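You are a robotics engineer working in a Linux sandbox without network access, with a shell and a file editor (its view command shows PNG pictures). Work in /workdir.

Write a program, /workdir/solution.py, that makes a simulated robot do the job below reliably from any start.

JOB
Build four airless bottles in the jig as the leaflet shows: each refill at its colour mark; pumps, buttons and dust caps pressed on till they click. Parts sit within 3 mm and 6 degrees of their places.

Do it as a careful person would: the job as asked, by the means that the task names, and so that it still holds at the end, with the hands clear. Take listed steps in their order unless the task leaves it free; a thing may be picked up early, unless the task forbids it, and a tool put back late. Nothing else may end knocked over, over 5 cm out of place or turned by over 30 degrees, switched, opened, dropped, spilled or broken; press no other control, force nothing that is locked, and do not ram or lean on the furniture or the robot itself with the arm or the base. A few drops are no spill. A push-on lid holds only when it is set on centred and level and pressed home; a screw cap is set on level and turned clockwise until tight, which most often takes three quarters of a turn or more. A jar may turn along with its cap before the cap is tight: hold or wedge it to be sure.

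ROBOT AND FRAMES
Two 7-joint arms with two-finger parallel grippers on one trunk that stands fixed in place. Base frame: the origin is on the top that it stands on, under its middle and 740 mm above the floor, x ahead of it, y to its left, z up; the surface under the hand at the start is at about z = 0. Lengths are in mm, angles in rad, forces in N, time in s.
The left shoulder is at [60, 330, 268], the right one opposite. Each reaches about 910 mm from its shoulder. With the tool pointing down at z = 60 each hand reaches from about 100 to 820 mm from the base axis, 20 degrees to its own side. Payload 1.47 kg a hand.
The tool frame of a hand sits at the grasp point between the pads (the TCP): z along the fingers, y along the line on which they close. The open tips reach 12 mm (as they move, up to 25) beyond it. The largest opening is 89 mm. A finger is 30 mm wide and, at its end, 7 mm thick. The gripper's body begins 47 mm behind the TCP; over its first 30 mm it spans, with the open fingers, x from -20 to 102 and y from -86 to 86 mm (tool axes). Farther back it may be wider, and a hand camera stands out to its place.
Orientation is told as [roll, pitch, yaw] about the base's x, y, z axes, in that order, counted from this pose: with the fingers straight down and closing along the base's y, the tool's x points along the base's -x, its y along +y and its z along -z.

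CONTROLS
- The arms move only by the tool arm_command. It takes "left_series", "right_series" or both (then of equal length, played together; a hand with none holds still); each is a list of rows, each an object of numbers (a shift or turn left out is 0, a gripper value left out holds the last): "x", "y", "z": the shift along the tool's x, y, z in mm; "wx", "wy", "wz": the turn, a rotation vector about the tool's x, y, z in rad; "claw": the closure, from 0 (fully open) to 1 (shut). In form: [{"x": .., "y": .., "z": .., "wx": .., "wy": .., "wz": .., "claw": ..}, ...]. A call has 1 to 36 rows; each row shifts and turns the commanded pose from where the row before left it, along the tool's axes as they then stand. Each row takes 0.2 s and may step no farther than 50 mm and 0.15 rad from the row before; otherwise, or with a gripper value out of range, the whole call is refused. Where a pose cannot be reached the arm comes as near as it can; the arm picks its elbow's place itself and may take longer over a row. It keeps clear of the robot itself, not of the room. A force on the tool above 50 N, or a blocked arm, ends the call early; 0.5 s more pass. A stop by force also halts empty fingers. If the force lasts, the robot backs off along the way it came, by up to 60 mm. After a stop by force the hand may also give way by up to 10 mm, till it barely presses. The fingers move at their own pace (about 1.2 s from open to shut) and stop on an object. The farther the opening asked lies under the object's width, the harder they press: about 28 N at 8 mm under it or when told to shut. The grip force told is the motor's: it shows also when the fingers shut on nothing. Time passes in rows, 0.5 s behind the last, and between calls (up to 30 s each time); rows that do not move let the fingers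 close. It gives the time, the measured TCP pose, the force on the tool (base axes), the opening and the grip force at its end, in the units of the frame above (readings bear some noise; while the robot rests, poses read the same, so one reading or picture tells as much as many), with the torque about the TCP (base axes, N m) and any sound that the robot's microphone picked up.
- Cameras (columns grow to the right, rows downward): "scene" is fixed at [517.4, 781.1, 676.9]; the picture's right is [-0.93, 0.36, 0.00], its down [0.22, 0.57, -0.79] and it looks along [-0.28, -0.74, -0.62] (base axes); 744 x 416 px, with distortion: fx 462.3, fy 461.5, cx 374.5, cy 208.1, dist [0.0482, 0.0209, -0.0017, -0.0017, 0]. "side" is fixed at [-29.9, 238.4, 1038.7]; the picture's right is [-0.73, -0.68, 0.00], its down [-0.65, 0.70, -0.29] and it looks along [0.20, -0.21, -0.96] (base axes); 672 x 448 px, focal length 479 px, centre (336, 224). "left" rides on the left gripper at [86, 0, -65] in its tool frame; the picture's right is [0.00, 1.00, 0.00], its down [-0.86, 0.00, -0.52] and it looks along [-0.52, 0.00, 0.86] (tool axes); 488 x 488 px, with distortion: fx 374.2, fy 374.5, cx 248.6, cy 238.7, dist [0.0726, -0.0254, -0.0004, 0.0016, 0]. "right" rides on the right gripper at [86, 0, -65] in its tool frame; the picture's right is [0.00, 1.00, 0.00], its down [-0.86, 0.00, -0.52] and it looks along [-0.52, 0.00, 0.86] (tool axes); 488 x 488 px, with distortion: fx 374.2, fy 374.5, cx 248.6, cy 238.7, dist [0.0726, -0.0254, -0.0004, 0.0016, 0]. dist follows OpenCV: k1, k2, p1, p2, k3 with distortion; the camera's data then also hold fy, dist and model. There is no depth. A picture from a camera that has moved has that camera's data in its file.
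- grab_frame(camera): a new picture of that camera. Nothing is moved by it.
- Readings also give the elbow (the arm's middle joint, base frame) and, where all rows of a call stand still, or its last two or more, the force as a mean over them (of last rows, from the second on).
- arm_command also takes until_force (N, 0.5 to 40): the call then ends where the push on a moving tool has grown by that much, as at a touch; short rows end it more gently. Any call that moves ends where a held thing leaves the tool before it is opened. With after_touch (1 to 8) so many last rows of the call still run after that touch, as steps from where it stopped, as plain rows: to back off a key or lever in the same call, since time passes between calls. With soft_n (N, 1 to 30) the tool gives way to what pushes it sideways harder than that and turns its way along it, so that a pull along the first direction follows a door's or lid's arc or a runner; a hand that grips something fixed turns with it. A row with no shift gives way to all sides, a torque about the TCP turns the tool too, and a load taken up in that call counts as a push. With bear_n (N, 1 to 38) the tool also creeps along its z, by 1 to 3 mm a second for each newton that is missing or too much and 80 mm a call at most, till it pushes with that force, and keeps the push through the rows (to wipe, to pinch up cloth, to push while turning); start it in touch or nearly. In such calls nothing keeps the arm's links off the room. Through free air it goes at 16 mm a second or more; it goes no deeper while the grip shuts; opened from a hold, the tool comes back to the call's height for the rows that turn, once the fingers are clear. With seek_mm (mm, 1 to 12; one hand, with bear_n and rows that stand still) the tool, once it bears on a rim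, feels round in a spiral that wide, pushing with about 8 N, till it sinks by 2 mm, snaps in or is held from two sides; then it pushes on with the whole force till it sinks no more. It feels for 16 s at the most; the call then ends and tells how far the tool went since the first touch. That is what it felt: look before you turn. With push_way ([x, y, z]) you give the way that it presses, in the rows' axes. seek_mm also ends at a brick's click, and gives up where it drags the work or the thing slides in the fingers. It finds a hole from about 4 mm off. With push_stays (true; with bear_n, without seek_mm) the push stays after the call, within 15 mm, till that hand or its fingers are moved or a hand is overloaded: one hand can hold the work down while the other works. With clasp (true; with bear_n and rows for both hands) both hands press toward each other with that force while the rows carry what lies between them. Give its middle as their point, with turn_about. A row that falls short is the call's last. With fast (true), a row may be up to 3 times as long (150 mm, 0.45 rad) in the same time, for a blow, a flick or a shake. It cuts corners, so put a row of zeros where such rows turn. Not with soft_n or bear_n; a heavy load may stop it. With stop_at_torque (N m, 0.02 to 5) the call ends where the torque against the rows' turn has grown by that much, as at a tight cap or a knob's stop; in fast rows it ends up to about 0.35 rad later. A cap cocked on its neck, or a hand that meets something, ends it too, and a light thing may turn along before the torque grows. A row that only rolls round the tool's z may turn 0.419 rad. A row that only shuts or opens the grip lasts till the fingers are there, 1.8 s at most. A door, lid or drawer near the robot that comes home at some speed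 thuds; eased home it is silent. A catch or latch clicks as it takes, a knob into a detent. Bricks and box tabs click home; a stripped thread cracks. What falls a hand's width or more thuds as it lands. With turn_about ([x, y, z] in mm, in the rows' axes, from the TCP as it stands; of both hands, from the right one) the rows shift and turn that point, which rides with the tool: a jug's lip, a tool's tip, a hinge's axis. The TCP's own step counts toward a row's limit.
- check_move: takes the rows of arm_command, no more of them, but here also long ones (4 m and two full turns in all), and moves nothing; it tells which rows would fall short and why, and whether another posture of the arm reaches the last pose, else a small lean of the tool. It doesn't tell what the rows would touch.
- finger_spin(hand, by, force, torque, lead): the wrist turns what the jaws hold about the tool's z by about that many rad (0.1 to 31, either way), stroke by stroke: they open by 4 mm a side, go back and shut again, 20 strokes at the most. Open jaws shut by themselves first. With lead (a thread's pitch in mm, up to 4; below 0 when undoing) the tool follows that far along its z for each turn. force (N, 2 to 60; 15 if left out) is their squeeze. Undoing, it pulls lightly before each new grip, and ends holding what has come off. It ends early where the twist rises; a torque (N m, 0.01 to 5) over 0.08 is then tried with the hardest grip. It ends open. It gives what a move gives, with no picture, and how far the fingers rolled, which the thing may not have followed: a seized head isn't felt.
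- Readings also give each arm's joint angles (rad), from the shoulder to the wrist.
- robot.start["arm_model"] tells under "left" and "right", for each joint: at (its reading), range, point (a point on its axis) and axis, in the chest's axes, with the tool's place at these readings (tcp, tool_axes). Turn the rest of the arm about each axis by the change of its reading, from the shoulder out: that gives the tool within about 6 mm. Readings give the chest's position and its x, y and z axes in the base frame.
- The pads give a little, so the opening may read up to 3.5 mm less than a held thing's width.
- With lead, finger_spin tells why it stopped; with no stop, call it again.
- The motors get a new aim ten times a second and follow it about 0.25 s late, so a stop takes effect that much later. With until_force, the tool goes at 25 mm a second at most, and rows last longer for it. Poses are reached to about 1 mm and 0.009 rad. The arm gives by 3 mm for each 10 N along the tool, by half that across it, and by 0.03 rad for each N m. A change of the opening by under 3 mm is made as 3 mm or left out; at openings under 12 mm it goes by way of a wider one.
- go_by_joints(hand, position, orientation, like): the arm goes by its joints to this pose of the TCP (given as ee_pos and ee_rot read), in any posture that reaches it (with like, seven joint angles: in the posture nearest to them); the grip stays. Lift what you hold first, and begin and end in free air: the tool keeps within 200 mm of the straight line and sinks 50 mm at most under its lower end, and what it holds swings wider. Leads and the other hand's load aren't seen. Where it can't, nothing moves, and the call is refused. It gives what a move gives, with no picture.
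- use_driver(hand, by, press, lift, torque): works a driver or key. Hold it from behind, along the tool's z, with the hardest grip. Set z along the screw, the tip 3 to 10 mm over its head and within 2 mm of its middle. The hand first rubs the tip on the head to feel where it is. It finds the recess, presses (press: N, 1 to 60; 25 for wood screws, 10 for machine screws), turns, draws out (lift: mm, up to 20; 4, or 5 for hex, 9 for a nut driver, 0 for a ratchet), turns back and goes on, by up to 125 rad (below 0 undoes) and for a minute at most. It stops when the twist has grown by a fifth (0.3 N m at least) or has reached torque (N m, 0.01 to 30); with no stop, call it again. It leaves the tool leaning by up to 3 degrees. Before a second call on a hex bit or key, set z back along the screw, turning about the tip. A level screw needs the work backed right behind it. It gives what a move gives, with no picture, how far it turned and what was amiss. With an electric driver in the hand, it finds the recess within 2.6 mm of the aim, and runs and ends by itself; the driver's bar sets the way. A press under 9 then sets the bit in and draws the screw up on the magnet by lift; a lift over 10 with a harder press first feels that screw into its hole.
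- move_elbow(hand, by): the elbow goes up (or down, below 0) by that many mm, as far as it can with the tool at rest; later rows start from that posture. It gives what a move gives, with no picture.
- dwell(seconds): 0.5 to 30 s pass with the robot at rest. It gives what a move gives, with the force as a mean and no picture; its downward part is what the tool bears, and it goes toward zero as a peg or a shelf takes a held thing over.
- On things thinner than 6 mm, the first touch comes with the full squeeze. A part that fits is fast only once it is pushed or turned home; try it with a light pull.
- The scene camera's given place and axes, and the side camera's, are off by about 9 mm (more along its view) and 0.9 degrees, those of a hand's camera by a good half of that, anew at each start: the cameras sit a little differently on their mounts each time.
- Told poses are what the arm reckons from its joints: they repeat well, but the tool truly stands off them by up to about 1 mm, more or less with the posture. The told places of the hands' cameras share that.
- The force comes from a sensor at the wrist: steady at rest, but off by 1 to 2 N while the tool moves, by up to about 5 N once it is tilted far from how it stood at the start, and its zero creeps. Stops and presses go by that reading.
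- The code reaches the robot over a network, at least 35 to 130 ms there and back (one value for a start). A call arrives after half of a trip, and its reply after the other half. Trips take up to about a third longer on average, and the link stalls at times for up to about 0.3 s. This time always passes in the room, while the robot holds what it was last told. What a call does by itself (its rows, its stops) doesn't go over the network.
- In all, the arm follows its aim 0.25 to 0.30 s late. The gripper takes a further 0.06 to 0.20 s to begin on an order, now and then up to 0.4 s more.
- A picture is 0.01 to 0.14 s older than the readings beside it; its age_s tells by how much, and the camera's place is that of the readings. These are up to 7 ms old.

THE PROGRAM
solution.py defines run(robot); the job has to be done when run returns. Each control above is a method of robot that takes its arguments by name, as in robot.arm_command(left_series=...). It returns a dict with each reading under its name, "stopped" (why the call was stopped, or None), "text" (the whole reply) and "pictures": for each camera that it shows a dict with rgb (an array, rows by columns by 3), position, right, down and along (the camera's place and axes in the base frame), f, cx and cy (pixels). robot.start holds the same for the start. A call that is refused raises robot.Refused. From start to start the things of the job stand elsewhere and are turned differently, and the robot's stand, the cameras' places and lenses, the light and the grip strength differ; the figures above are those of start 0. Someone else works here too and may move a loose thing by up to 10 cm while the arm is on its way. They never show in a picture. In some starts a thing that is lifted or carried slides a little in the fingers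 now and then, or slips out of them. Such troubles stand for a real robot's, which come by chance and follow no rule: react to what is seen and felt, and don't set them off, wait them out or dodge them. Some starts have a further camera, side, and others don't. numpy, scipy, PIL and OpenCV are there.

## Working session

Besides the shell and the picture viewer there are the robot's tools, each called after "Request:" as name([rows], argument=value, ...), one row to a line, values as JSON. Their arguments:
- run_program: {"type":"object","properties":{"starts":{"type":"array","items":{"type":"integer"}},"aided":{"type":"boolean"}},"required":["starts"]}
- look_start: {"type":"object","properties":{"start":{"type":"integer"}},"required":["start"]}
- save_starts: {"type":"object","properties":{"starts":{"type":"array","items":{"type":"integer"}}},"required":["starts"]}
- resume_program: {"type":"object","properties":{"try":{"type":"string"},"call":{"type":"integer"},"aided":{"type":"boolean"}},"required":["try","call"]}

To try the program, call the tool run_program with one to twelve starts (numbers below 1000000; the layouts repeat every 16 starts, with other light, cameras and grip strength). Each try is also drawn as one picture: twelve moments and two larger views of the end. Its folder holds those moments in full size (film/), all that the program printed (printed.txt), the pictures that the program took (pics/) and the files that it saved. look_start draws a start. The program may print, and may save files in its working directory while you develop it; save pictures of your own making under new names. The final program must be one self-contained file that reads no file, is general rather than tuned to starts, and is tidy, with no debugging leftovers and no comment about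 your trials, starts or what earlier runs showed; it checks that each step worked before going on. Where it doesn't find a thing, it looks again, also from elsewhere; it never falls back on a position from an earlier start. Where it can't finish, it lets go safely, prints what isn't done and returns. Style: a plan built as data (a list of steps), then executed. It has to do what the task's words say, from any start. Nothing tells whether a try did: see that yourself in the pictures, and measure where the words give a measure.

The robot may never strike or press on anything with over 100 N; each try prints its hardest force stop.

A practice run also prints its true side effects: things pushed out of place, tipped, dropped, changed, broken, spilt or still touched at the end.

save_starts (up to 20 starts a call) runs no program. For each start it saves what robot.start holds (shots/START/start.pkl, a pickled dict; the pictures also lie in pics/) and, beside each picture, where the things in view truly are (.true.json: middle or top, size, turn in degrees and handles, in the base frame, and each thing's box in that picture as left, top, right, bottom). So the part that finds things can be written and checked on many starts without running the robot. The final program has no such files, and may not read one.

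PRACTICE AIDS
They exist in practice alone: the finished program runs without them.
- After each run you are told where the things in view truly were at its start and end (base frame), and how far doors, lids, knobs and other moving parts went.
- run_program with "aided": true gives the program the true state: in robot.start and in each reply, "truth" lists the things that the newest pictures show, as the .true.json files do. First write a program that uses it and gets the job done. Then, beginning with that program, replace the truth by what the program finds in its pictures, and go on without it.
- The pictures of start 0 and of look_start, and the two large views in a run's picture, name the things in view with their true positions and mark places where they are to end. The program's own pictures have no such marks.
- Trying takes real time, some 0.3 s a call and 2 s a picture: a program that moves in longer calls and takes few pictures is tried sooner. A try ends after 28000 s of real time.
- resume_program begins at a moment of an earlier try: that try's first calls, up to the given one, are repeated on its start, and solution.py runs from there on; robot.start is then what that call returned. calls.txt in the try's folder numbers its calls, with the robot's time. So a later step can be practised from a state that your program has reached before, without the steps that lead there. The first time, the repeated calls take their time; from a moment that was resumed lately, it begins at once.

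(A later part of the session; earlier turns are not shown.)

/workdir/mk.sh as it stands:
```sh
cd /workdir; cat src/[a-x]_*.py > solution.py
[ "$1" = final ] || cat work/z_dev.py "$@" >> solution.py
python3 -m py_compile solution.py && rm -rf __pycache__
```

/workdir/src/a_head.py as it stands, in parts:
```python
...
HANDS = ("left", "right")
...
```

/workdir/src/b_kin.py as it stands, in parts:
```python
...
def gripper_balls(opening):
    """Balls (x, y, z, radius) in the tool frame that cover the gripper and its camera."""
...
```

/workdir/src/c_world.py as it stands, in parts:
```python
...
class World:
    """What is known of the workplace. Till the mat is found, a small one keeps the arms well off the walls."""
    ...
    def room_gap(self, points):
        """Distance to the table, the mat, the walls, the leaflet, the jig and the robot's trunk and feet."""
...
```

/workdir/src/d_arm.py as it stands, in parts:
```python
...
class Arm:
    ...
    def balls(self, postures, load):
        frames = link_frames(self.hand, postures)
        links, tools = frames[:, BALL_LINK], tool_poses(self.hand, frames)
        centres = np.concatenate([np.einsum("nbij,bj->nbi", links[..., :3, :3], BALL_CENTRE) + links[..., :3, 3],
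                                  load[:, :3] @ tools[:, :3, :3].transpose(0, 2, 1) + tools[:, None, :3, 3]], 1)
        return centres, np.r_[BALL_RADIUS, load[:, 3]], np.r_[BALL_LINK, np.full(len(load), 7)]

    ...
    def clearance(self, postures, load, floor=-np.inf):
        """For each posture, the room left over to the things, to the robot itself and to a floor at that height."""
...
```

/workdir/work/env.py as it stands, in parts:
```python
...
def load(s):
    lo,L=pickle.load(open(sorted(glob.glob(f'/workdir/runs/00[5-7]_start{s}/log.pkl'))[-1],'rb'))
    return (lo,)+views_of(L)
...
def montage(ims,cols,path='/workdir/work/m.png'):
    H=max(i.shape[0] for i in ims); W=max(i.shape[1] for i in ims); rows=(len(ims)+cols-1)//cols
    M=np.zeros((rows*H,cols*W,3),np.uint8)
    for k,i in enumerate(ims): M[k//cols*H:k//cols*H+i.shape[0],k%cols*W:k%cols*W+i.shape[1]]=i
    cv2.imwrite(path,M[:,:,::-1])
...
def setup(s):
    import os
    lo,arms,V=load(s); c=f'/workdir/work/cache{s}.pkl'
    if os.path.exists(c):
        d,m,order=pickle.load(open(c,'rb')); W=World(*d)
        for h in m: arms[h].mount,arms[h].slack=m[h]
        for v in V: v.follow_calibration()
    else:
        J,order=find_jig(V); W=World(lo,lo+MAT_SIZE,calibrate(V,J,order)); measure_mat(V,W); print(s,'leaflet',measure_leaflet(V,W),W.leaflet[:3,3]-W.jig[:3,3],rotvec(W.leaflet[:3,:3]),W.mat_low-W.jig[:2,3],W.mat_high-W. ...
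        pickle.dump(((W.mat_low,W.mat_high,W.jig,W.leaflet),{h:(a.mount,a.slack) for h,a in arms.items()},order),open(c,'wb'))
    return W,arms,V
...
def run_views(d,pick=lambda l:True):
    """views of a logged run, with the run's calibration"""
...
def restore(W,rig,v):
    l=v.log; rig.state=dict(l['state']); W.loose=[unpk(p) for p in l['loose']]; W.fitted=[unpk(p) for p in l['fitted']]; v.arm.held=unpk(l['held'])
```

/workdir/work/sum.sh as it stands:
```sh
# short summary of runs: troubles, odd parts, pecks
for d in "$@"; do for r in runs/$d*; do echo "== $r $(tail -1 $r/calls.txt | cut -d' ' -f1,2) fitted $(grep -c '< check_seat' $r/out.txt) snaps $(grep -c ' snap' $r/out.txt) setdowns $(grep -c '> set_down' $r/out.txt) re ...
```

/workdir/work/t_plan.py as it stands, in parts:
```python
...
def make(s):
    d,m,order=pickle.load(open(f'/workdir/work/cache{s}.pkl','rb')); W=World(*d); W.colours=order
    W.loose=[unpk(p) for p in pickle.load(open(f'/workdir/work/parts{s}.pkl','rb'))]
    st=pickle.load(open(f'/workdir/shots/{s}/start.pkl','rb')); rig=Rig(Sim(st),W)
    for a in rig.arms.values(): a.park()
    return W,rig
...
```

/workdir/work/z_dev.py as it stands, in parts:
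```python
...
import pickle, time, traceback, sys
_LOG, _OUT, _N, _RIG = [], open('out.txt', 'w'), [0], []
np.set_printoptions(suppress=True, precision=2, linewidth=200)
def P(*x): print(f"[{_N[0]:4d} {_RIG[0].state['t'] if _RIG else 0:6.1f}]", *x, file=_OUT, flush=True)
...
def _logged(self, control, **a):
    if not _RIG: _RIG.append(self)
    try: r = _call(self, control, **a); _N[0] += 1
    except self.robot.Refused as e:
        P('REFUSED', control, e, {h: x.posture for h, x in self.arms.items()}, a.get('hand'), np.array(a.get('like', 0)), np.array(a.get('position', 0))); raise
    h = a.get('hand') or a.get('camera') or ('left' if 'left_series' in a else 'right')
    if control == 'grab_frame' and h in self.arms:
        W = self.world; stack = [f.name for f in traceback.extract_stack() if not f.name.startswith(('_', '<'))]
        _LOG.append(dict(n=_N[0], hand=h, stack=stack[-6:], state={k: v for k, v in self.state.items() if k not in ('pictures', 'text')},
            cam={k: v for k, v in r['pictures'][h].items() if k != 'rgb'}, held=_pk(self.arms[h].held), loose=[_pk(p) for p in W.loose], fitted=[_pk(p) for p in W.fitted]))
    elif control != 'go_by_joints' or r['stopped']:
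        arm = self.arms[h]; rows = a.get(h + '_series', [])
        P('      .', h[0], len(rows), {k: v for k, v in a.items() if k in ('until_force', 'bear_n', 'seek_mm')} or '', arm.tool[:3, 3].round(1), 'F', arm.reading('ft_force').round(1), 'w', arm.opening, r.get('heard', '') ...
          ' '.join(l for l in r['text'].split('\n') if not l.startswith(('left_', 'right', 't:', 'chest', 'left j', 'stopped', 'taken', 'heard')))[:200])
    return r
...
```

Request:
run_program(starts=[29,45,31,32])

```text
start 29: the program ran to its end; ended at 1032 s after 606 calls; force stops 0; side effects: none; picture: runs/027_start29/film.png
truly, at the start (base frame, mm): outer shell middle [159.0, 212.0, 47.0], turned -34.0 degrees; serum refill middle [360.0, 448.0, 50.0], turned 28.0 degrees; outer shell middle [344.0, 116.0, 47.0], turned 35.0 degrees; serum refill middle [97.0, 413.0, 13.0], turned 93.0 degrees; outer shell middle [309.0, 239.0, 47.0], turned 55.0 degrees; serum refill middle [440.0, 449.0, 50.0], turned 79.0 degrees; outer shell middle [239.0, 348.0, 47.0], turned -22.0 degrees; serum refill middle [265.0, 419.0, 50.0], turned -87.0 degrees; airless pump middle [207.0, -46.0, 28.0], turned -52.0 degrees; push button middle [113.0, 53.0, 9.0], turned 116.0 degrees; dust cap middle [118.0, -173.0, 17.0], turned 149.0 degrees; airless pump middle [341.0, 61.0, 28.0], turned -89.0 degrees; push button middle [411.0, -73.0, 19.0], turned -95.0 degrees; dust cap middle [230.0, -232.0, 27.0], turned 170.0 degrees; airless pump middle [428.0, 272.0, 28.0], turned 171.0 degrees; push button middle [415.0, -224.0, 19.0], turned 161.0 degrees
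truly, at the end (base frame, mm): outer shell middle [240.0, 140.0, 53.0], turned -34.0 degrees; serum refill middle [360.0, 448.0, 50.0], turned 28.0 degrees; outer shell middle [240.0, 77.0, 53.0], turned 80.0 degrees; serum refill middle [97.0, 413.0, 13.0], turned 93.0 degrees; outer shell middle [240.0, 202.0, 53.0], turned 71.0 degrees; serum refill middle [240.0, 139.0, 60.0], turned 37.0 degrees; outer shell middle [239.0, 263.0, 53.0], turned -22.0 degrees; serum refill middle [241.0, 76.0, 60.0], turned -176.0 degrees; airless pump middle [207.0, -46.0, 28.0], turned -52.0 degrees; push button middle [113.0, 53.0, 9.0], turned 116.0 degrees; dust cap middle [118.0, -173.0, 17.0], turned 149.0 degrees; airless pump middle [341.0, 61.0, 28.0], turned -89.0 degrees; push button middle [411.0, -73.0, 19.0], turned -95.0 degrees; dust cap middle [230.0, -232.0, 27.0], turned 170.0 degrees; airless pump middle [428.0, 272.0, 28.0], turned 171.0 degrees; push button middle [415.0, -224.0, 19.0], turned 161.0 degrees
fit the refill of bottle 3: the refill is not where it was seen
fit the refill of bottle 3: the refill is not where it was seen
fit the refill of bottle 3: the refill is not where it was seen
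fit the refill of bottle 3: the refill is not where it was seen
fit the refill of bottle 3: the refill is not where it was seen
fit the refill of bottle 3: the refill is not where it was seen
Not done: fit the refill of bottle 3; fit the refill of bottle 4; fit the pump of bottle 1; fit the pump of bottle 2; fit the pump of bottle 3; fit the pump of bottle 4; fit the button of bottle 1; fit the button of bottle 2; fit the button of bottle 3; fit the button of bottle 4; fit the dust cap of bottle 1; fit the dust cap of bottle 2; fit the dust cap of bottle 3; fit the dust cap of bottle 4

start 45: the program ran to its end; ended at 1073 s after 759 calls; force stops 0; side effects: none; picture: runs/027_start45/film.png
truly, at the start (base frame, mm): outer shell middle [159.0, 212.0, 47.0], turned -34.0 degrees; serum refill middle [360.0, 448.0, 50.0], turned 28.0 degrees; outer shell middle [344.0, 116.0, 47.0], turned 35.0 degrees; serum refill middle [97.0, 413.0, 13.0], turned 93.0 degrees; outer shell middle [309.0, 239.0, 47.0], turned 55.0 degrees; serum refill middle [440.0, 449.0, 50.0], turned 79.0 degrees; outer shell middle [239.0, 348.0, 47.0], turned -22.0 degrees; serum refill middle [265.0, 419.0, 50.0], turned -87.0 degrees; airless pump middle [207.0, -46.0, 28.0], turned -52.0 degrees; push button middle [113.0, 53.0, 9.0], turned 116.0 degrees; dust cap middle [118.0, -173.0, 17.0], turned 149.0 degrees; airless pump middle [341.0, 61.0, 28.0], turned -89.0 degrees; push button middle [411.0, -73.0, 19.0], turned -95.0 degrees; dust cap middle [230.0, -232.0, 27.0], turned 171.0 degrees; airless pump middle [428.0, 272.0, 28.0], turned 171.0 degrees; push button middle [415.0, -224.0, 19.0], turned 161.0 degrees
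truly, at the end (base frame, mm): outer shell middle [240.0, 139.0, 53.0], turned -34.0 degrees; serum refill middle [240.0, 264.0, 60.0], turned -15.0 degrees; outer shell middle [240.0, 77.0, 53.0], turned 65.0 degrees; serum refill middle [239.0, 201.0, 60.0], turned 171.0 degrees; outer shell middle [239.0, 201.0, 53.0], turned 71.0 degrees; serum refill middle [239.0, 139.0, 60.0], turned 30.0 degrees; outer shell middle [239.0, 264.0, 53.0], turned -24.0 degrees; serum refill middle [240.0, 77.0, 60.0], turned -75.0 degrees; airless pump middle [240.0, 139.0, 108.0], turned -37.0 degrees; push button middle [240.0, 77.0, 128.0], turned 71.0 degrees; dust cap middle [118.0, -173.0, 17.0], turned 149.0 degrees; airless pump middle [240.0, 77.0, 108.0], turned -130.0 degrees; push button middle [240.0, 139.0, 128.0], turned -34.0 degrees; dust cap middle [230.0, -232.0, 27.0], turned 171.0 degrees; airless pump middle [239.0, 201.0, 108.0], turned 142.0 degrees; push button middle [239.0, 264.0, 128.0], turned -92.0 degrees
fit the refill of bottle 3: the left arm was stopped (left hand): the held thing left the tool; the commanded pose is now the measured one
fit the dust cap of bottle 1: the right arm was stopped (right hand): the arm was blocked; the commanded pose is now the measured one
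fit the dust cap of bottle 1: the dust cap doesn't go home
fit the dust cap of bottle 1: the dust cap doesn't go home
fit the dust cap of bottle 1: the dust cap doesn't go home
fit the dust cap of bottle 1: the dust cap doesn't go home
fit the dust cap of bottle 1: the dust cap doesn't go home
Not done: fit the dust cap of bottle 1; fit the dust cap of bottle 2; fit the dust cap of bottle 3; fit the dust cap of bottle 4

start 31: the program ran to its end; ended at 849 s after 612 calls; force stops 0; side effects: none; picture: runs/027_start31/film.png
truly, at the start (base frame, mm): outer shell middle [108.0, 50.0, 37.0], turned 159.0 degrees; serum refill middle [320.0, 275.0, 50.0], turned 153.0 degrees; outer shell middle [385.0, 35.0, 47.0], turned 156.0 degrees; serum refill middle [211.0, 292.0, 50.0], turned -83.0 degrees; outer shell middle [321.0, -104.0, 47.0], turned -59.0 degrees; serum refill middle [456.0, 290.0, 50.0], turned 103.0 degrees; outer shell middle [244.0, 144.0, 47.0], turned 8.0 degrees; serum refill middle [274.0, 245.0, 50.0], turned -90.0 degrees; airless pump middle [150.0, -10.0, 28.0], turned -53.0 degrees; push button middle [160.0, -277.0, 19.0], turned 42.0 degrees; dust cap middle [161.0, -81.0, 27.0], turned 110.0 degrees; airless pump middle [405.0, -209.0, 28.0], turned 133.0 degrees; push button middle [355.0, -450.0, 19.0], turned 107.0 degrees; dust cap middle [264.0, -387.0, 27.0], turned -160.0 degrees; airless pump middle [436.0, -129.0, 28.0], turned -21.0 degrees; push button middle [352.0, -343.0, 19.0], turned 12.0 degrees
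truly, at the end (base frame, mm): outer shell middle [241.0, -60.0, 53.0], turned -154.0 degrees; serum refill middle [240.0, 64.0, 60.0], turned 170.0 degrees; outer shell middle [240.0, 64.0, 53.0], turned -158.0 degrees; serum refill middle [241.0, 1.0, 60.0], turned -83.0 degrees; outer shell middle [240.0, -123.0, 53.0], turned -59.0 degrees; serum refill middle [240.0, -60.0, 60.0], turned -23.0 degrees; outer shell middle [241.0, 2.0, 53.0], turned -6.0 degrees; serum refill middle [240.0, -123.0, 60.0], turned -134.0 degrees; airless pump middle [240.0, -123.0, 108.0], turned -98.0 degrees; push button middle [240.0, -123.0, 128.0], turned 177.0 degrees; dust cap middle [240.0, -123.0, 125.0], turned 65.0 degrees; airless pump middle [240.0, 64.0, 108.0], turned 148.0 degrees; push button middle [240.0, 64.0, 128.0], turned 152.0 degrees; dust cap middle [241.0, 2.0, 125.0], turned -100.0 degrees; airless pump middle [241.0, 2.0, 108.0], turned -51.0 degrees; push button middle [241.0, 2.0, 128.0], turned 87.0 degrees

start 32: the program ran to its end; ended at 1027 s after 726 calls; force stops 0; side effects: none; picture: runs/027_start32/film.png
truly, at the start (base frame, mm): outer shell middle [168.0, 251.0, 37.0], turned 32.0 degrees; serum refill middle [355.0, 424.0, 50.0], turned 123.0 degrees; outer shell middle [484.0, 225.0, 47.0], turned 118.0 degrees; serum refill middle [138.0, 420.0, 13.0], turned -91.0 degrees; outer shell middle [457.0, 166.0, 47.0], turned 2.0 degrees; serum refill middle [445.0, 365.0, 50.0], turned -105.0 degrees; outer shell middle [361.0, 50.0, 47.0], turned -78.0 degrees; serum refill middle [301.0, 367.0, 50.0], turned -80.0 degrees; airless pump middle [175.0, -270.0, 23.0], turned -171.0 degrees; push button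 middle [196.0, 55.0, 19.0], turned -53.0 degrees; dust cap middle [212.0, 119.0, 27.0], turned 22.0 degrees; airless pump middle [480.0, -7.0, 28.0], turned 165.0 degrees; push button middle [327.0, -206.0, 19.0], turned -148.0 degrees; dust cap middle [395.0, -128.0, 27.0], turned 180.0 degrees; airless pump middle [426.0, 79.0, 28.0], turned -158.0 degrees; push button middle [335.0, -267.0, 19.0], turned 165.0 degrees
truly, at the end (base frame, mm): outer shell middle [290.0, 151.0, 53.0], turned -14.0 degrees; serum refill middle [291.0, 212.0, 60.0], turned 107.0 degrees; outer shell middle [290.0, 212.0, 53.0], turned 104.0 degrees; serum refill middle [290.0, 151.0, 60.0], turned 150.0 degrees; outer shell middle [290.0, 90.0, 53.0], turned 32.0 degrees; serum refill middle [291.0, 89.0, 60.0], turned -150.0 degrees; outer shell middle [291.0, 26.0, 53.0], turned -153.0 degrees; serum refill middle [290.0, 26.0, 60.0], turned -110.0 degrees; airless pump middle [290.0, 212.0, 108.0], turned 61.0 degrees; push button middle [291.0, 26.0, 128.0], turned -23.0 degrees; dust cap middle [291.0, 26.0, 125.0], turned -53.0 degrees; airless pump middle [290.0, 151.0, 108.0], turned 165.0 degrees; push button middle [290.0, 151.0, 128.0], turned -118.0 degrees; dust cap middle [290.0, 90.0, 125.0], turned -151.0 degrees; airless pump middle [290.0, 90.0, 108.0], turned -172.0 degrees; push button middle [290.0, 212.0, 128.0], turned -135.0 degrees
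```

```bash
cd /workdir && bash work/sum.sh 027; grep -nE "confirm|choose_move \[" runs/027_start29/out.txt | sed -n '20,45p' | cut -c1-230
```

```text
== runs/027_start29 606 1032.4 fitted 6 snaps 0 setdowns 0 refused 0
[ 246 389.5] ! the refill is not where it was seen 
[ 317 517.5] ! the refill is not where it was seen 
[ 389 647.8] ! the refill is not where it was seen 
[ 461 771.8] ! the refill is not where it was seen 
[ 532 899.0] ! the refill is not where it was seen 
[ 604 1029.0] ! the refill is not where it was seen 
== runs/027_start31 610 849.2 fitted 20 snaps 12 setdowns 0 refused 2
[ 534 752.4] < feel_way_in [0.9 0. 0. ] 0.0s
== runs/027_start32 721 1027.2 fitted 20 snaps 12 setdowns 3 refused 5
== runs/027_start45 759 1073.0 fitted 16 snaps 8 setdowns 3 refused 0
[ 258 412.3] ! the left arm was stopped (left hand): the held thing left the tool
[ 657 933.7] ! the right arm was stopped (right hand): the arm was blocked
[ 678 962.5] < press_with_fingertips False 0.2s
[ 698 990.1] < press_with_fingertips False 0.2s
[ 718 1016.0] < press_with_fingertips False 0.2s
[ 737 1042.9] < press_with_fingertips False 0.2s
[ 757 1068.8] < press_with_fingertips False 0.2s
154:[ 184  267.5]   < confirm None shell[238.7 347.8  47. ](0.76[-0.5  0.5]) 0.1s
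181:[ 197  287.8]  < choose_move [Move(left refill[264.8 419.4  49.6]blue(0.90) -> refill[239.2  77.3  72.6](0.00) pitch 0 open 44.1 toolz [ 0.  0. -1.]) True]  0.4s
184:[ 202  296.3]   > confirm left refill[264.8 419.4  49.6]blue(0.90)
185:[ 203  296.3]   < confirm None refill[264.8 419.1  49.6]blue(0.91) 0.1s
187:[ 204  297.4]   > confirm left refill[264.8 419.1  49.6]blue(0.91)
188:[ 205  297.4]   < confirm None refill[265.  418.9  49.6]blue(0.89) 0.1s
215:[ 219  321.5]  < choose_move [Move(left refill[439.8 448.9  49.6]yellow(0.88) -> refill[239.3 139.3  72.6](0.00) pitch 0 open 44.1 toolz [ 0.  0. -1.]) True]  0.4s
218:[ 223  328.4]   > confirm left refill[439.8 448.9  49.6]yellow(0.88)
219:[ 224  328.4]   < confirm None refill[439.3 449.1  49.6]yellow(0.86) 0.1s
221:[ 225  329.5]   > confirm left refill[439.3 449.1  49.6]yellow(0.86)
222:[ 226  329.5]   < confirm None refill[439.3 449.2  49.6]yellow(0.89) 0.1s
249:[ 240  353.8]  < choose_move [Move(left refill[ 98.3 413.1  13. ][-1.   -0.06  0.  ]green(0.77) -> refill[198.5 543.1  23. ][-1. -0.  0.](0.00) pitch 132 open 35.1 toolz [-0.67 -0.04 -0.75]) False]  30.0s
252:[ 243  387.8]   > confirm left refill[ 98.3 413.1  13. ][-1.   -0.06  0.  ]green(0.77)
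253:[ 244  387.8]   ! confirm Trouble the refill is not where it was seen 
295:[ 309  477.1]   < choose_move [Move(left refill[ 99.2 413.   13. ][-1.   -0.06  0.  ]green(0.84) -> refill[358.5 351.1  23. ][-0.5   0.87  0.  ](0.00) pitch 132 open 35.1 toolz [-0.67 -0.04 -0.75]) False]  29.9s
298:[ 314  515.9]    > confirm left refill[ 99.2 413.   13. ][-1.   -0.06  0.  ]green(0.84)
299:[ 315  515.9]    ! confirm Trouble the refill is not where it was seen 
342:[ 381  607.2]   < choose_move [Move(left refill[ 99.4 413.   13. ][-1.   -0.06  0.  ]green(0.83) -> refill[374.5 175.1  23. ][-0.5  -0.87  0.  ](0.00) pitch 132 open 35.1 toolz [-0.66 -0.04 -0.75]) False]  30.0s
345:[ 386  646.2]    > confirm left refill[ 99.4 413.   13. ][-1.   -0.06  0.  ]green(0.83)
346:[ 387  646.2]    ! confirm Trouble the refill is not where it was seen 
389:[ 453  731.5]   < choose_move [Move(left refill[ 99.3 413.   12.9][-1.   -0.06  0.  ]green(0.85) -> refill[358.5 351.1  23. ][-0.5   0.87  0.  ](0.00) pitch 132 open 35.1 toolz [-0.67 -0.04 -0.75]) False]  29.0s
392:[ 458  770.1]    > confirm left refill[ 99.3 413.   12.9][-1.   -0.06  0.  ]green(0.85)
393:[ 459  770.1]    ! confirm Trouble the refill is not where it was seen 
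436:[ 524  857.9]   < choose_move [Move(left refill[ 99.3 413.1  12.9][-1.   -0.06  0.  ]green(0.83) -> refill[278.5 543.1  23. ][-1. -0.  0.](0.00) pitch 132 open 35.1 toolz [-0.67 -0.04 -0.75]) False]  29.3s
439:[ 529  897.4]    > confirm left refill[ 99.3 413.1  12.9][-1.   -0.06  0.  ]green(0.83)
440:[ 530  897.4]    ! confirm Trouble the refill is not where it was seen 
```

```bash
cd /workdir && n=$(grep -n "> fit_part  dust cap 0" runs/027_start45/out.txt | head -1 | cut -d: -f1); sed -n "$n,+95p" runs/027_start45/out.txt | cut -c1-200
```

```text
[ 653  925.4] > fit_part  dust cap 0
[ 653  925.4]  > choose_move  dust cap[239.2  77.  124.4](0.00)
[ 653  925.4]  < choose_move [Move(right dust cap[ 118.  -173.5   16.4](0.67[ 0.2 -0.2]) -> dust cap[239.2  77.  124.4](0.00) pitch 0 open 51.2 toolz [ 0.  0. -1.]) True]  0.8s
[ 653  925.4]  > pick Move(right dust cap[ 118.  -173.5   16.4](0.67[ 0.2 -0.2]) -> dust cap[239.2  77.  124.4](0.00) pitch 0 open 51.2 toolz [ 0.  0. -1.])
[ 657  933.7]       . r 0  [268.9  85.5 337.4] F [-0.2  1.2 -0.8] w 40.6  stopped (right hand): the arm was blocked; the commanded pose is now the measured one the right upper arm leant on something, 
[ 657  933.7]  ! pick Trouble the right arm was stopped (right hand): the arm was blocked; the commanded pose is now the measured one 
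[ 657  933.7] ! fit_part Trouble the right arm was stopped (right hand): the arm was blocked; the commanded pose is now the measured one 
[ 661  940.7] > fit_part_after_mishap  dust cap 0
[ 661  940.7]  > look_round  [239.18  77.05 124.4 ]
[ 669  950.4]  < look_round []  0.2s
[ 669  950.4]  > seen_on_seat dust cap[239.2  77.  124.4](0.00) [] 
[ 669  950.4]  < seen_on_seat dust cap[239.1  77.3 124.2](0.43)  0.3s
[ 669  950.4]  > check_seat  dust cap[239.2  77.  124.4](0.00) [] False
[ 669  950.4]   > seen_on_seat dust cap[239.2  77.  124.4](0.00) [] 
[ 669  950.4]   < seen_on_seat dust cap[239.1  77.3 124.2](0.43)  0.2s
[ 669  950.4]   > press_with_fingertips  dust cap[239.2  77.  124.4](0.00)
[ 671  953.9]       . l 1  [239.   77.1 230.6] F [-0.4  0.4 -0.2] w 0.0   stops so far: 1
[ 672  954.9]       . l 2  [239.3  77.7 189.9] F [-0.6  0.5  0. ] w 0.0   stops so far: 1
[ 673  958.1]       . l 13 {'until_force': 4.0} [239.6  76.9 165.1] F [-0.4  0.4 -0.3] w 0.0   stops so far: 1
[ 673  958.1]    > push left  42.00
[ 674  958.9]       . l 1  [239.3  76.9 163.9] F [-0.3  0.5 -0.6] w 0.0   stops so far: 1
[ 675  959.7]       . l 1  [239.2  77.1 162.8] F [-0.2  0.7 -0.2] w 0.0   stops so far: 1
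[ 676  960.5]       . l 1  [239.2  76.9 160.5] F [-0.2  0.  -0.6] w 0.0   stops so far: 1
[ 677  961.3]       . l 1  [239.2  76.9 160.5] F [-0.3  0.3 -0.2] w 0.0   stops so far: 1
[ 677  961.3]    < push None  0.0s
[ 678  962.5]       . l 3  [239.   76.8 225.7] F [-0.4  0.4 -0.5] w 0.0   stops so far: 1
[ 678  962.5]   < press_with_fingertips False  0.2s
[ 678  962.5]  ! check_seat Trouble the dust cap doesn't go home 
[ 678  962.5] ! fit_part_after_mishap Trouble the dust cap doesn't go home 
[ 680  966.6] > fit_part_after_mishap  dust cap 0
[ 680  966.6]  > look_round  [239.18  77.05 124.4 ]
[ 688  977.8]  < look_round []  0.2s
[ 688  977.8]  > seen_on_seat dust cap[239.2  77.  124.4](0.00) [] 
[ 688  977.8]  < seen_on_seat dust cap[239.1  77.4 124. ][-0.01 -0.    1.  ](0.44)  0.3s
[ 688  977.8]  > check_seat  dust cap[239.2  77.  124.4](0.00) [] False
[ 688  977.8]   > seen_on_seat dust cap[239.2  77.  124.4](0.00) [] 
[ 688  977.8]   < seen_on_seat dust cap[239.1  77.4 124. ][-0.01 -0.    1.  ](0.44)  0.2s
[ 688  977.8]   > press_with_fingertips  dust cap[239.2  77.  124.4](0.00)
[ 690  980.5]       . l 1  [240.   77.  231.2] F [-0.7  0.3  0. ] w 0.0   stops so far: 1
[ 691  981.5]       . l 2  [239.2  77.4 189.8] F [-0.7  0.4 -0.5] w 0.0   stops so far: 1
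[ 692  984.7]       . l 13 {'until_force': 4.0} [239.8  76.7 165.1] F [-0.4  0.5 -0.3] w 0.0   stops so far: 1
[ 692  984.7]    > push left  42.00
[ 693  985.5]       . l 1  [239.7  76.7 164.2] F [-0.7  0.4 -0.1] w 0.0   stops so far: 1
[ 694  986.4]       . l 1  [239.2  77.2 162.7] F [-0.3  0.5 -0.3] w 0.0   stops so far: 1
[ 695  987.2]       . l 1  [239.4  76.9 161.5] F [-0.4  0.6  0.1] w 0.0   stops so far: 1
[ 696  988.0]       . l 1  [239.6  77.5 160.2] F [-0.6 -0.1  1.7] w 0.0   stops so far: 1
[ 697  988.7]       . l 1  [239.5  77.7 160.3] F [-0.3  0.1  0.5] w 0.0   stops so far: 1
[ 697  988.7]    < push None  0.0s
[ 698  990.1]       . l 3  [239.4  77.4 226. ] F [-0.5  0.6 -0.2] w 0.0   stops so far: 1
[ 698  990.1]   < press_with_fingertips False  0.2s
[ 698  990.1]  ! check_seat Trouble the dust cap doesn't go home 
[ 698  990.1] ! fit_part_after_mishap Trouble the dust cap doesn't go home 
[ 700  994.4] > fit_part_after_mishap  dust cap 0
[ 700  994.4]  > look_round  [239.18  77.05 124.4 ]
[ 708 1004.0]  < look_round []  0.2s
[ 708 1004.0]  > seen_on_seat dust cap[239.2  77.  124.4](0.00) [] 
[ 708 1004.0]  < seen_on_seat dust cap[239.   77.4 124. ](0.43)  0.2s
[ 708 1004.0]  > check_seat  dust cap[239.2  77.  124.4](0.00) [] False
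[ 708 1004.0]   > seen_on_seat dust cap[239.2  77.  124.4](0.00) [] 
[ 708 1004.0]   < seen_on_seat dust cap[239.   77.4 124. ](0.43)  0.2s
[ 708 1004.0]   > press_with_fingertips  dust cap[239.2  77.  124.4](0.00)
[ 710 1006.6]       . l 1  [239.7  77.  231.3] F [-0.5  0.2 -0.4] w 0.0   stops so far: 1
[ 711 1007.6]       . l 2  [239.7  76.9 190.8] F [-0.3  0.2 -0.2] w 0.0   stops so far: 1
[ 712 1010.8]       . l 13 {'until_force': 4.0} [239.6  76.9 165.9] F [-0.5  0.  -0.1] w 0.0   stops so far: 1
[ 712 1010.8]    > push left  42.00
[ 713 1011.6]       . l 1  [239.4  77.  164.6] F [-0.4  0.7 -0.1] w 0.0   stops so far: 1
[ 714 1012.4]       . l 1  [239.6  77.1 163.4] F [-0.6  0.1 -0.1] w 0.0   stops so far: 1
[ 715 1013.1]       . l 1  [239.1  77.2 162.3] F [-0.2 -0.1  0.1] w 0.0   stops so far: 1
[ 716 1013.9]       . l 1  [239.3  77.1 160.3] F [-0.4  0.3  0.3] w 0.0   stops so far: 1
[ 717 1014.7]       . l 1  [239.2  77.3 161.2] F [-0.5  0.3  0.1] w 0.0   stops so far: 1
[ 717 1014.7]    < push None  0.0s
[ 718 1016.0]       . l 3  [239.4  77.2 225.9] F [-0.4  0.3 -0.3] w 0.0   stops so far: 1
[ 718 1016.0]   < press_with_fingertips False  0.2s
[ 718 1016.0]  ! check_seat Trouble the dust cap doesn't go home 
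[ 718 1016.0] ! fit_part_after_mishap Trouble the dust cap doesn't go home 
[ 720 1020.2] > fit_part_after_mishap  dust cap 0
[ 720 1020.2]  > look_round  [239.18  77.05 124.4 ]
[ 728 1030.7]  < look_round []  0.2s
[ 728 1030.7]  > seen_on_seat dust cap[239.2  77.  124.4](0.00) [] 
[ 728 1030.7]  < seen_on_seat dust cap[239.   77.5 124.3](0.44)  0.3s
[ 728 1030.7]  > check_seat  dust cap[239.2  77.  124.4](0.00) [] False
[ 728 1030.7]   > seen_on_seat dust cap[239.2  77.  124.4](0.00) [] 
[ 728 1030.7]   < seen_on_seat dust cap[239.   77.5 124.3](0.44)  0.2s
[ 728 1030.7]   > press_with_fingertips  dust cap[239.2  77.  124.4](0.00)
[ 730 1034.2]       . l 1  [239.7  76.7 230.4] F [-0.4  0.6 -0.2] w 0.0   stops so far: 1
[ 731 1035.4]       . l 2  [238.8  77.2 189.6] F [-1.   0.3 -0.5] w 0.0   stops so far: 1
[ 732 1038.5]       . l 13 {'until_force': 4.0} [239.2  77.  165.2] F [-0.5  0.4 -0.3] w 0.0   stops so far: 1
[ 732 1038.5]    > push left  42.00
[ 733 1039.3]       . l 1  [239.3  76.9 164. ] F [-0.3  0.5 -0.2] w 0.0   stops so far: 1
[ 734 1040.1]       . l 1  [239.1  77.  162.8] F [-0.5  0.3 -0.1] w 0.0   stops so far: 1
[ 735 1040.9]       . l 1  [239.2  76.8 160.8] F [-0.6  0.3 -0.4] w 0.0   stops so far: 1
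[ 736 1041.7]       . l 1  [239.2  76.8 161. ] F [-0.4  0.2 -0.4] w 0.0   stops so far: 1
[ 736 1041.7]    < push None  0.0s
[ 737 1042.9]       . l 3  [238.7  77.  225.5] F [-0.7  0.5 -0.1] w 0.0   stops so far: 1
[ 737 1042.9]   < press_with_fingertips False  0.2s
[ 737 1042.9]  ! check_seat Trouble the dust cap doesn't go home 
```

```bash
cd /workdir; sed -n '652,662p' runs/027_start45/calls.txt | cut -c1-400; ls runs/027_start45/film; python3 - <<'E'
exec(open('/workdir/work/env.py').read())
L,w,m=pickle.load(open('/workdir/runs/027_start45/log.pkl','rb')); W=World(*w); print(W.mat_low,W.mat_high,W.jig[:3,3])
for l in L:
    if 640<l['n']<668: print(l['n'],l['hand'],[ (np.array(l['state'][h+'_joint angles']).round(2),l['state'][h+'_elbow']) for h in HANDS])
E
```

```text
652 925.4 s arm_command
653 925.5 s grab_frame
654 928.4 s go_by_joints
655 930.9 s go_by_joints
656 932.6 s go_by_joints
657 933.7 s go_by_joints
658 935.9 s go_by_joints
659 937.4 s go_by_joints
660 938.9 s go_by_joints
661 940.7 s go_by_joints
662 942.0 s go_by_joints
00_0s.png
01_35s.png
02_69s.png
03_131s.png
04_185s.png
05_263s.png
06_332s.png
07_479s.png
08_659s.png
09_815s.png
10_952s.png
11_1073s.png
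[ 137.47 -270.64] [457.47 609.36] [239.11 170.05  38.  ]
653 right [(array([ 0.62, -0.72, -0.44,  1.84, -0.3 ,  1.95, -2.45]), [-55.8, 439.9, 519.0]), (array([ 1.22,  0.5 ,  0.08,  1.42, -0.06,  1.2 , -2.61]), [120.1, -152.9, 499.0])]
664 left [(array([ 1.14, -0.75,  0.11,  2.69, -0.18,  1.12, -1.84]), [-11.9, 474.9, 517.0]), (array([-0.07, -0.6 , -0.11,  1.87, -0.07,  1.87, -2.27]), [-63.0, -326.9, 538.8])]
667 left [(array([ 0.86, -0.38, -0.17,  2.39,  0.15,  1.26,  0.95]), [28.1, 381.0, 560.0]), (array([-0.07, -0.6 , -0.11,  1.87, -0.07,  1.87, -2.27]), [-63.0, -326.9, 538.8])]
```

```bash
cd /workdir && cat > solution.py <<'E'
import cv2
def run(robot):
    s=robot.start
    print(s['text'])
    for c in ('scene','side','left','right'):
        try: robot.grab_frame(camera=c)
        except Exception as e: print(c,e)
E
sed -i "s/    elif control != 'go_by_joints' or r\['stopped'\]:/    elif control == 'go_by_joints' and not r['stopped']: _GO.append((_N[0], h, a['like'], r[h + '_joint angles']))\n    else:\n        if control == 'go_by_joints': P('GO STOPPED', np.array(a['like']), np.array(r[h + '_joint angles']), r[h + '_elbow'])/; s/^_LOG, _OUT, _N, _RIG = \[\], /_GO = []\n_LOG, _OUT, _N, _RIG = [], /" work/z_dev.py && cat >> work/z_dev.py <<'E'
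    pickle.dump(_GO, open('go.pkl', 'wb'))
E
sed -n 25,42p work/z_dev.py | cut -c1-160
```

```text
    except self.robot.Refused as e:
        P('REFUSED', control, e, {h: x.posture for h, x in self.arms.items()}, a.get('hand'), np.array(a.get('like', 0)), np.array(a.get('position', 0))); raise
    h = a.get('hand') or a.get('camera') or ('left' if 'left_series' in a else 'right')
    if control == 'grab_frame' and h in self.arms:
        W = self.world; stack = [f.name for f in traceback.extract_stack() if not f.name.startswith(('_', '<'))]
        _LOG.append(dict(n=_N[0], hand=h, stack=stack[-6:], state={k: v for k, v in self.state.items() if k not in ('pictures', 'text')},
            cam={k: v for k, v in r['pictures'][h].items() if k != 'rgb'}, held=_pk(self.arms[h].held), loose=[_pk(p) for p in W.loose], fitted=[_pk(p) for p in
    elif control == 'go_by_joints' and not r['stopped']: _GO.append((_N[0], h, a['like'], r[h + '_joint angles']))
    else:
        if control == 'go_by_joints': P('GO STOPPED', np.array(a['like']), np.array(r[h + '_joint angles']), r[h + '_elbow'])
        arm = self.arms[h]; rows = a.get(h + '_series', [])
        P('      .', h[0], len(rows), {k: v for k, v in a.items() if k in ('until_force', 'bear_n', 'seek_mm')} or '', arm.tool[:3, 3].round(1), 'F', arm.readin
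          ' '.join(l for l in r['text'].split('\n') if not l.startswith(('left_', 'right', 't:', 'chest', 'left j', 'stopped', 'taken', 'heard')))[:200])
    return r
Rig.call = _logged
_DEPTH = [0]
def _trace(name):
    f = globals()[name]
```

Request:
resume_program(try="027_start45", call=657)

```text
start 45: the program ran to its end; ended at 934 s after 4 calls; force stops 0; side effects: none; picture: runs/028_start45/film.png
truly, at the start (base frame, mm): outer shell middle [159.0, 212.0, 47.0], turned -34.0 degrees; serum refill middle [360.0, 448.0, 50.0], turned 28.0 degrees; outer shell middle [344.0, 116.0, 47.0], turned 35.0 degrees; serum refill middle [97.0, 413.0, 13.0], turned 93.0 degrees; outer shell middle [309.0, 239.0, 47.0], turned 55.0 degrees; serum refill middle [440.0, 449.0, 50.0], turned 79.0 degrees; outer shell middle [239.0, 348.0, 47.0], turned -22.0 degrees; serum refill middle [265.0, 419.0, 50.0], turned -87.0 degrees; airless pump middle [207.0, -46.0, 28.0], turned -52.0 degrees; push button middle [113.0, 53.0, 9.0], turned 116.0 degrees; dust cap middle [118.0, -173.0, 17.0], turned 149.0 degrees; airless pump middle [341.0, 61.0, 28.0], turned -89.0 degrees; push button middle [411.0, -73.0, 19.0], turned -95.0 degrees; dust cap middle [230.0, -232.0, 27.0], turned 171.0 degrees; airless pump middle [428.0, 272.0, 28.0], turned 171.0 degrees; push button middle [415.0, -224.0, 19.0], turned 161.0 degrees
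truly, at the end (base frame, mm): outer shell middle [240.0, 139.0, 53.0], turned -34.0 degrees; serum refill middle [240.0, 264.0, 60.0], turned -15.0 degrees; outer shell middle [240.0, 77.0, 53.0], turned 65.0 degrees; serum refill middle [239.0, 201.0, 60.0], turned 171.0 degrees; outer shell middle [239.0, 201.0, 53.0], turned 71.0 degrees; serum refill middle [239.0, 139.0, 60.0], turned 30.0 degrees; outer shell middle [239.0, 264.0, 53.0], turned -24.0 degrees; serum refill middle [240.0, 77.0, 60.0], turned -75.0 degrees; airless pump middle [240.0, 139.0, 108.0], turned -37.0 degrees; push button middle [240.0, 77.0, 128.0], turned 71.0 degrees; dust cap middle [118.0, -173.0, 17.0], turned 149.0 degrees; airless pump middle [240.0, 77.0, 108.0], turned -130.0 degrees; push button middle [240.0, 139.0, 128.0], turned -34.0 degrees; dust cap middle [230.0, -232.0, 27.0], turned 171.0 degrees; airless pump middle [239.0, 201.0, 108.0], turned 142.0 degrees; push button middle [239.0, 264.0, 128.0], turned -92.0 degrees
t: 933.7
left_ee_pos: [309.7, 401.3, 469.7]
left_ee_rot: [-0.003, -0.003, 0.524]
left_ft_force: [-0.5, 0.2, -0.3]
left_torque: [-0.03, -0.08, -0.01]
left_grip_width: 50.9
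left_gripper_force: 0.0
left_joint angles: [0.621, -0.724, -0.435, 1.845, -0.305, 1.95, -2.449]
left_elbow: [-55.8, 440.0, 519.0]
right_ee_pos: [269.3, 85.4, 337.0]
right_ee_rot: [-0.667, 0.845, -2.728]
right_ft_force: [-0.2, 1.2, -0.8]
right_torque: [0.03, -0.06, -0.05]
right_grip_width: 40.6
right_gripper_force: 0.1
right_joint angles: [2.035, -0.559, -0.572, 2.429, 1.81, -0.422, -1.433]
right_elbow: [137.8, -423.0, 540.1]
the right upper arm leant on something, up to 27 N
chest position: [0.0, 0.0, 268.0]
chest axes: [[1.0, 0.0, 0.0], [0.0, 1.0, 0.0], [0.0, 0.0, 1.0]]
stops so far: 1
stopped (right hand): the arm was blocked; the commanded pose is now the measured one
```

```bash
cd /workdir && bash mk.sh && ls runs/028_start45/pics && python3 - <<'E'
exec(open('/workdir/work/env.py').read())
W,rig,V=run_views('027_start45',lambda l:l['n']==653); restore(W,rig,V[0])
a=rig.arms['right']; q=np.array([2.035, -0.559, -0.572, 2.429, 1.81, -0.422, -1.433])
c,r,l=a.balls(q,gripper_balls(40)); c=c[0]
for ci,ri,li in zip(c,r,l):
    if li<7: print(li,ci.round(),ri,'ymin',round(ci[1]-ri),'gap',round(float(W.room_gap(ci[None])[0]-ri)))
print(a.clearance(q,gripper_balls(40)))
ims=[cv2.imread(f)[:,:,::-1] for f in sorted(glob.glob('/workdir/runs/028_start45/pics/*.png')) if 'scene' in f or 'side' in f]
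print(len(ims)); montage(ims[-2:],2)
E
```

```text
711_scene.json
711_scene.png
712_side.json
712_side.png
713_left.json
713_left.png
714_right.json
714_right.png
0 [  60. -330.    0.] 50.0 ymin -380 gap -62
0 [  60. -330.   38.] 50.0 ymin -380 gap -24
0 [  60. -330.   75.] 50.0 ymin -380 gap 13
0 [  60. -330.  112.] 50.0 ymin -380 gap 50
0 [  60. -330.  150.] 50.0 ymin -380 gap 88
1 [  60. -330.  200.] 54.0 ymin -384 gap 134
1 [  60. -330.  234.] 54.0 ymin -384 gap 136
1 [  60. -330.  268.] 54.0 ymin -384 gap 136
2 [  -1. -360.  268.] 54.0 ymin -414 gap 106
2 [   7. -376.  295.] 54.0 ymin -430 gap 90
2 [  15. -391.  323.] 54.0 ymin -445 gap 75
2 [  22. -406.  350.] 54.0 ymin -460 gap 60
2 [  85. -381.  359.] 50.0 ymin -431 gap 89
3 [ 101. -412.  414.] 46.0 ymin -458 gap 62
3 [ 108. -424.  440.] 46.0 ymin -470 gap 50
3 [ 116. -436.  467.] 46.0 ymin -482 gap 38
3 [ 108. -422.  549.] 52.0 ymin -474 gap 46
3 [ 142. -423.  538.] 52.0 ymin -475 gap 45
3 [ 176. -425.  528.] 52.0 ymin -477 gap 43
4 [ 213. -425.  518.] 50.0 ymin -475 gap 45
4 [ 214. -389.  530.] 50.0 ymin -439 gap 81
4 [ 216. -354.  542.] 50.0 ymin -404 gap 116
4 [ 217. -318.  554.] 50.0 ymin -368 gap 152
4 [ 163. -308.  573.] 46.0 ymin -354 gap 166
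4 [ 157. -276.  562.] 46.0 ymin -322 gap 198
4 [ 152. -245.  552.] 46.0 ymin -291 gap 229
4 [ 146. -214.  541.] 46.0 ymin -260 gap 257
5 [ 130. -180.  505.] 42.0 ymin -222 gap 222
5 [ 123. -151.  486.] 42.0 ymin -193 gap 197
5 [ 116. -122.  467.] 42.0 ymin -164 gap 173
5 [109. -93. 448.] 42.0 ymin -135 gap 151
6 [146. -68. 507.] 46.0 ymin -114 gap 185
6 [173. -87. 484.] 46.0 ymin -133 gap 212
6 [ 200. -105.  461.] 46.0 ymin -151 gap 239
6 [179. -56. 454.] 38.0 ymin -94 gap 212
6 [211. -75. 442.] 44.0 ymin -119 gap 239
6 [221. -47. 424.] 44.0 ymin -91 gap 240
[26.38]
2
```

View /workdir/work/m.png

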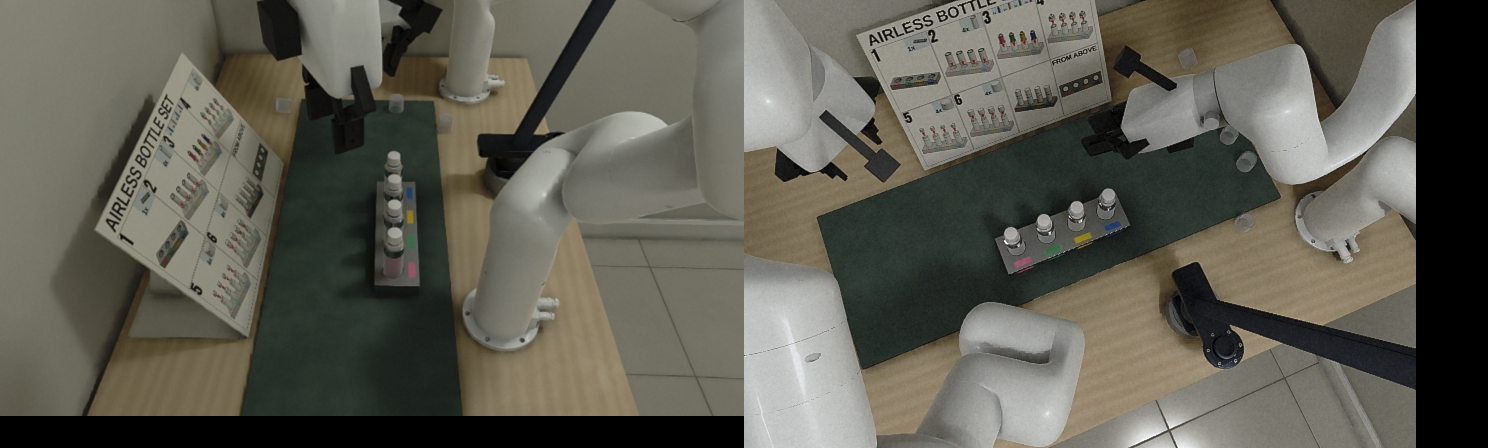

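```bash
cd /workdir && cat runs/028_start45/pics/711_scene.json | head -c 700; echo; cat > work/t_wall.py <<'E'
exec(open('/workdir/work/env.py').read())
import os
def proj(c,P):
    R=np.array([c['right'],c['down'],c['along']]); q=(P-np.array(c['position']))@R.T
    K=np.array([[c['f'],0,c['cx']],[0,c.get('fy',c['f']),c['cy']],[0,0,1]])
    px,_=cv2.projectPoints(q.reshape(-1,3),np.zeros(3),np.zeros(3),K,np.array(c.get('dist',[0]*5),float)); px=px.reshape(P.shape[:-1]+(2,)).astype(np.float32); px[q[...,2]<=0]=-9
    return px
ims=[]
for s in (13,0,3,4,6,9,15,2):
    st=pickle.load(open(f'/workdir/shots/{s}/start.pkl','rb')); c=st['pictures']['scene']
    d=pickle.load(open(f'/workdir/work/cache{s}.pkl','rb'))[0]
    X,Y=np.meshgrid(np.arange(750,-150,-2.),np.arange(-800,-200,2.)); px=proj(c,np.stack([X,Y,0*X],-1))
    im=cv2.remap(np.ascontiguousarray(c['rgb']),px[...,0],px[...,1],cv2.INTER_LINEAR)
    for y,col in ((-520,(255,0,0)),(d[0][1]-205,(0,255,255)),(d[0][1],(0,255,0)),(-330,(255,255,0))): im[int((y+800)/2),::4]=col
    cv2.putText(im,f'{s} mat {d[0][1]:.0f}',(5,20),0,.6,(255,255,255),2); ims.append(im)
montage(ims,3)
E
python3 work/t_wall.py
```

```text
{"position": [264.6, 820.2, 778.6], "right": [-1.0, -0.0016, 0.0], "down": [-0.0012, 0.7285, -0.6851], "along": [0.0011, -0.6851, -0.7285], "f": 551.6, "cx": 374.5, "cy": 208.1, "fy": 550.6, "dist": [0.0482, 0.0209, -0.0017, -0.0017, 0], "model": "radial", "age_s": 0.021}
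```

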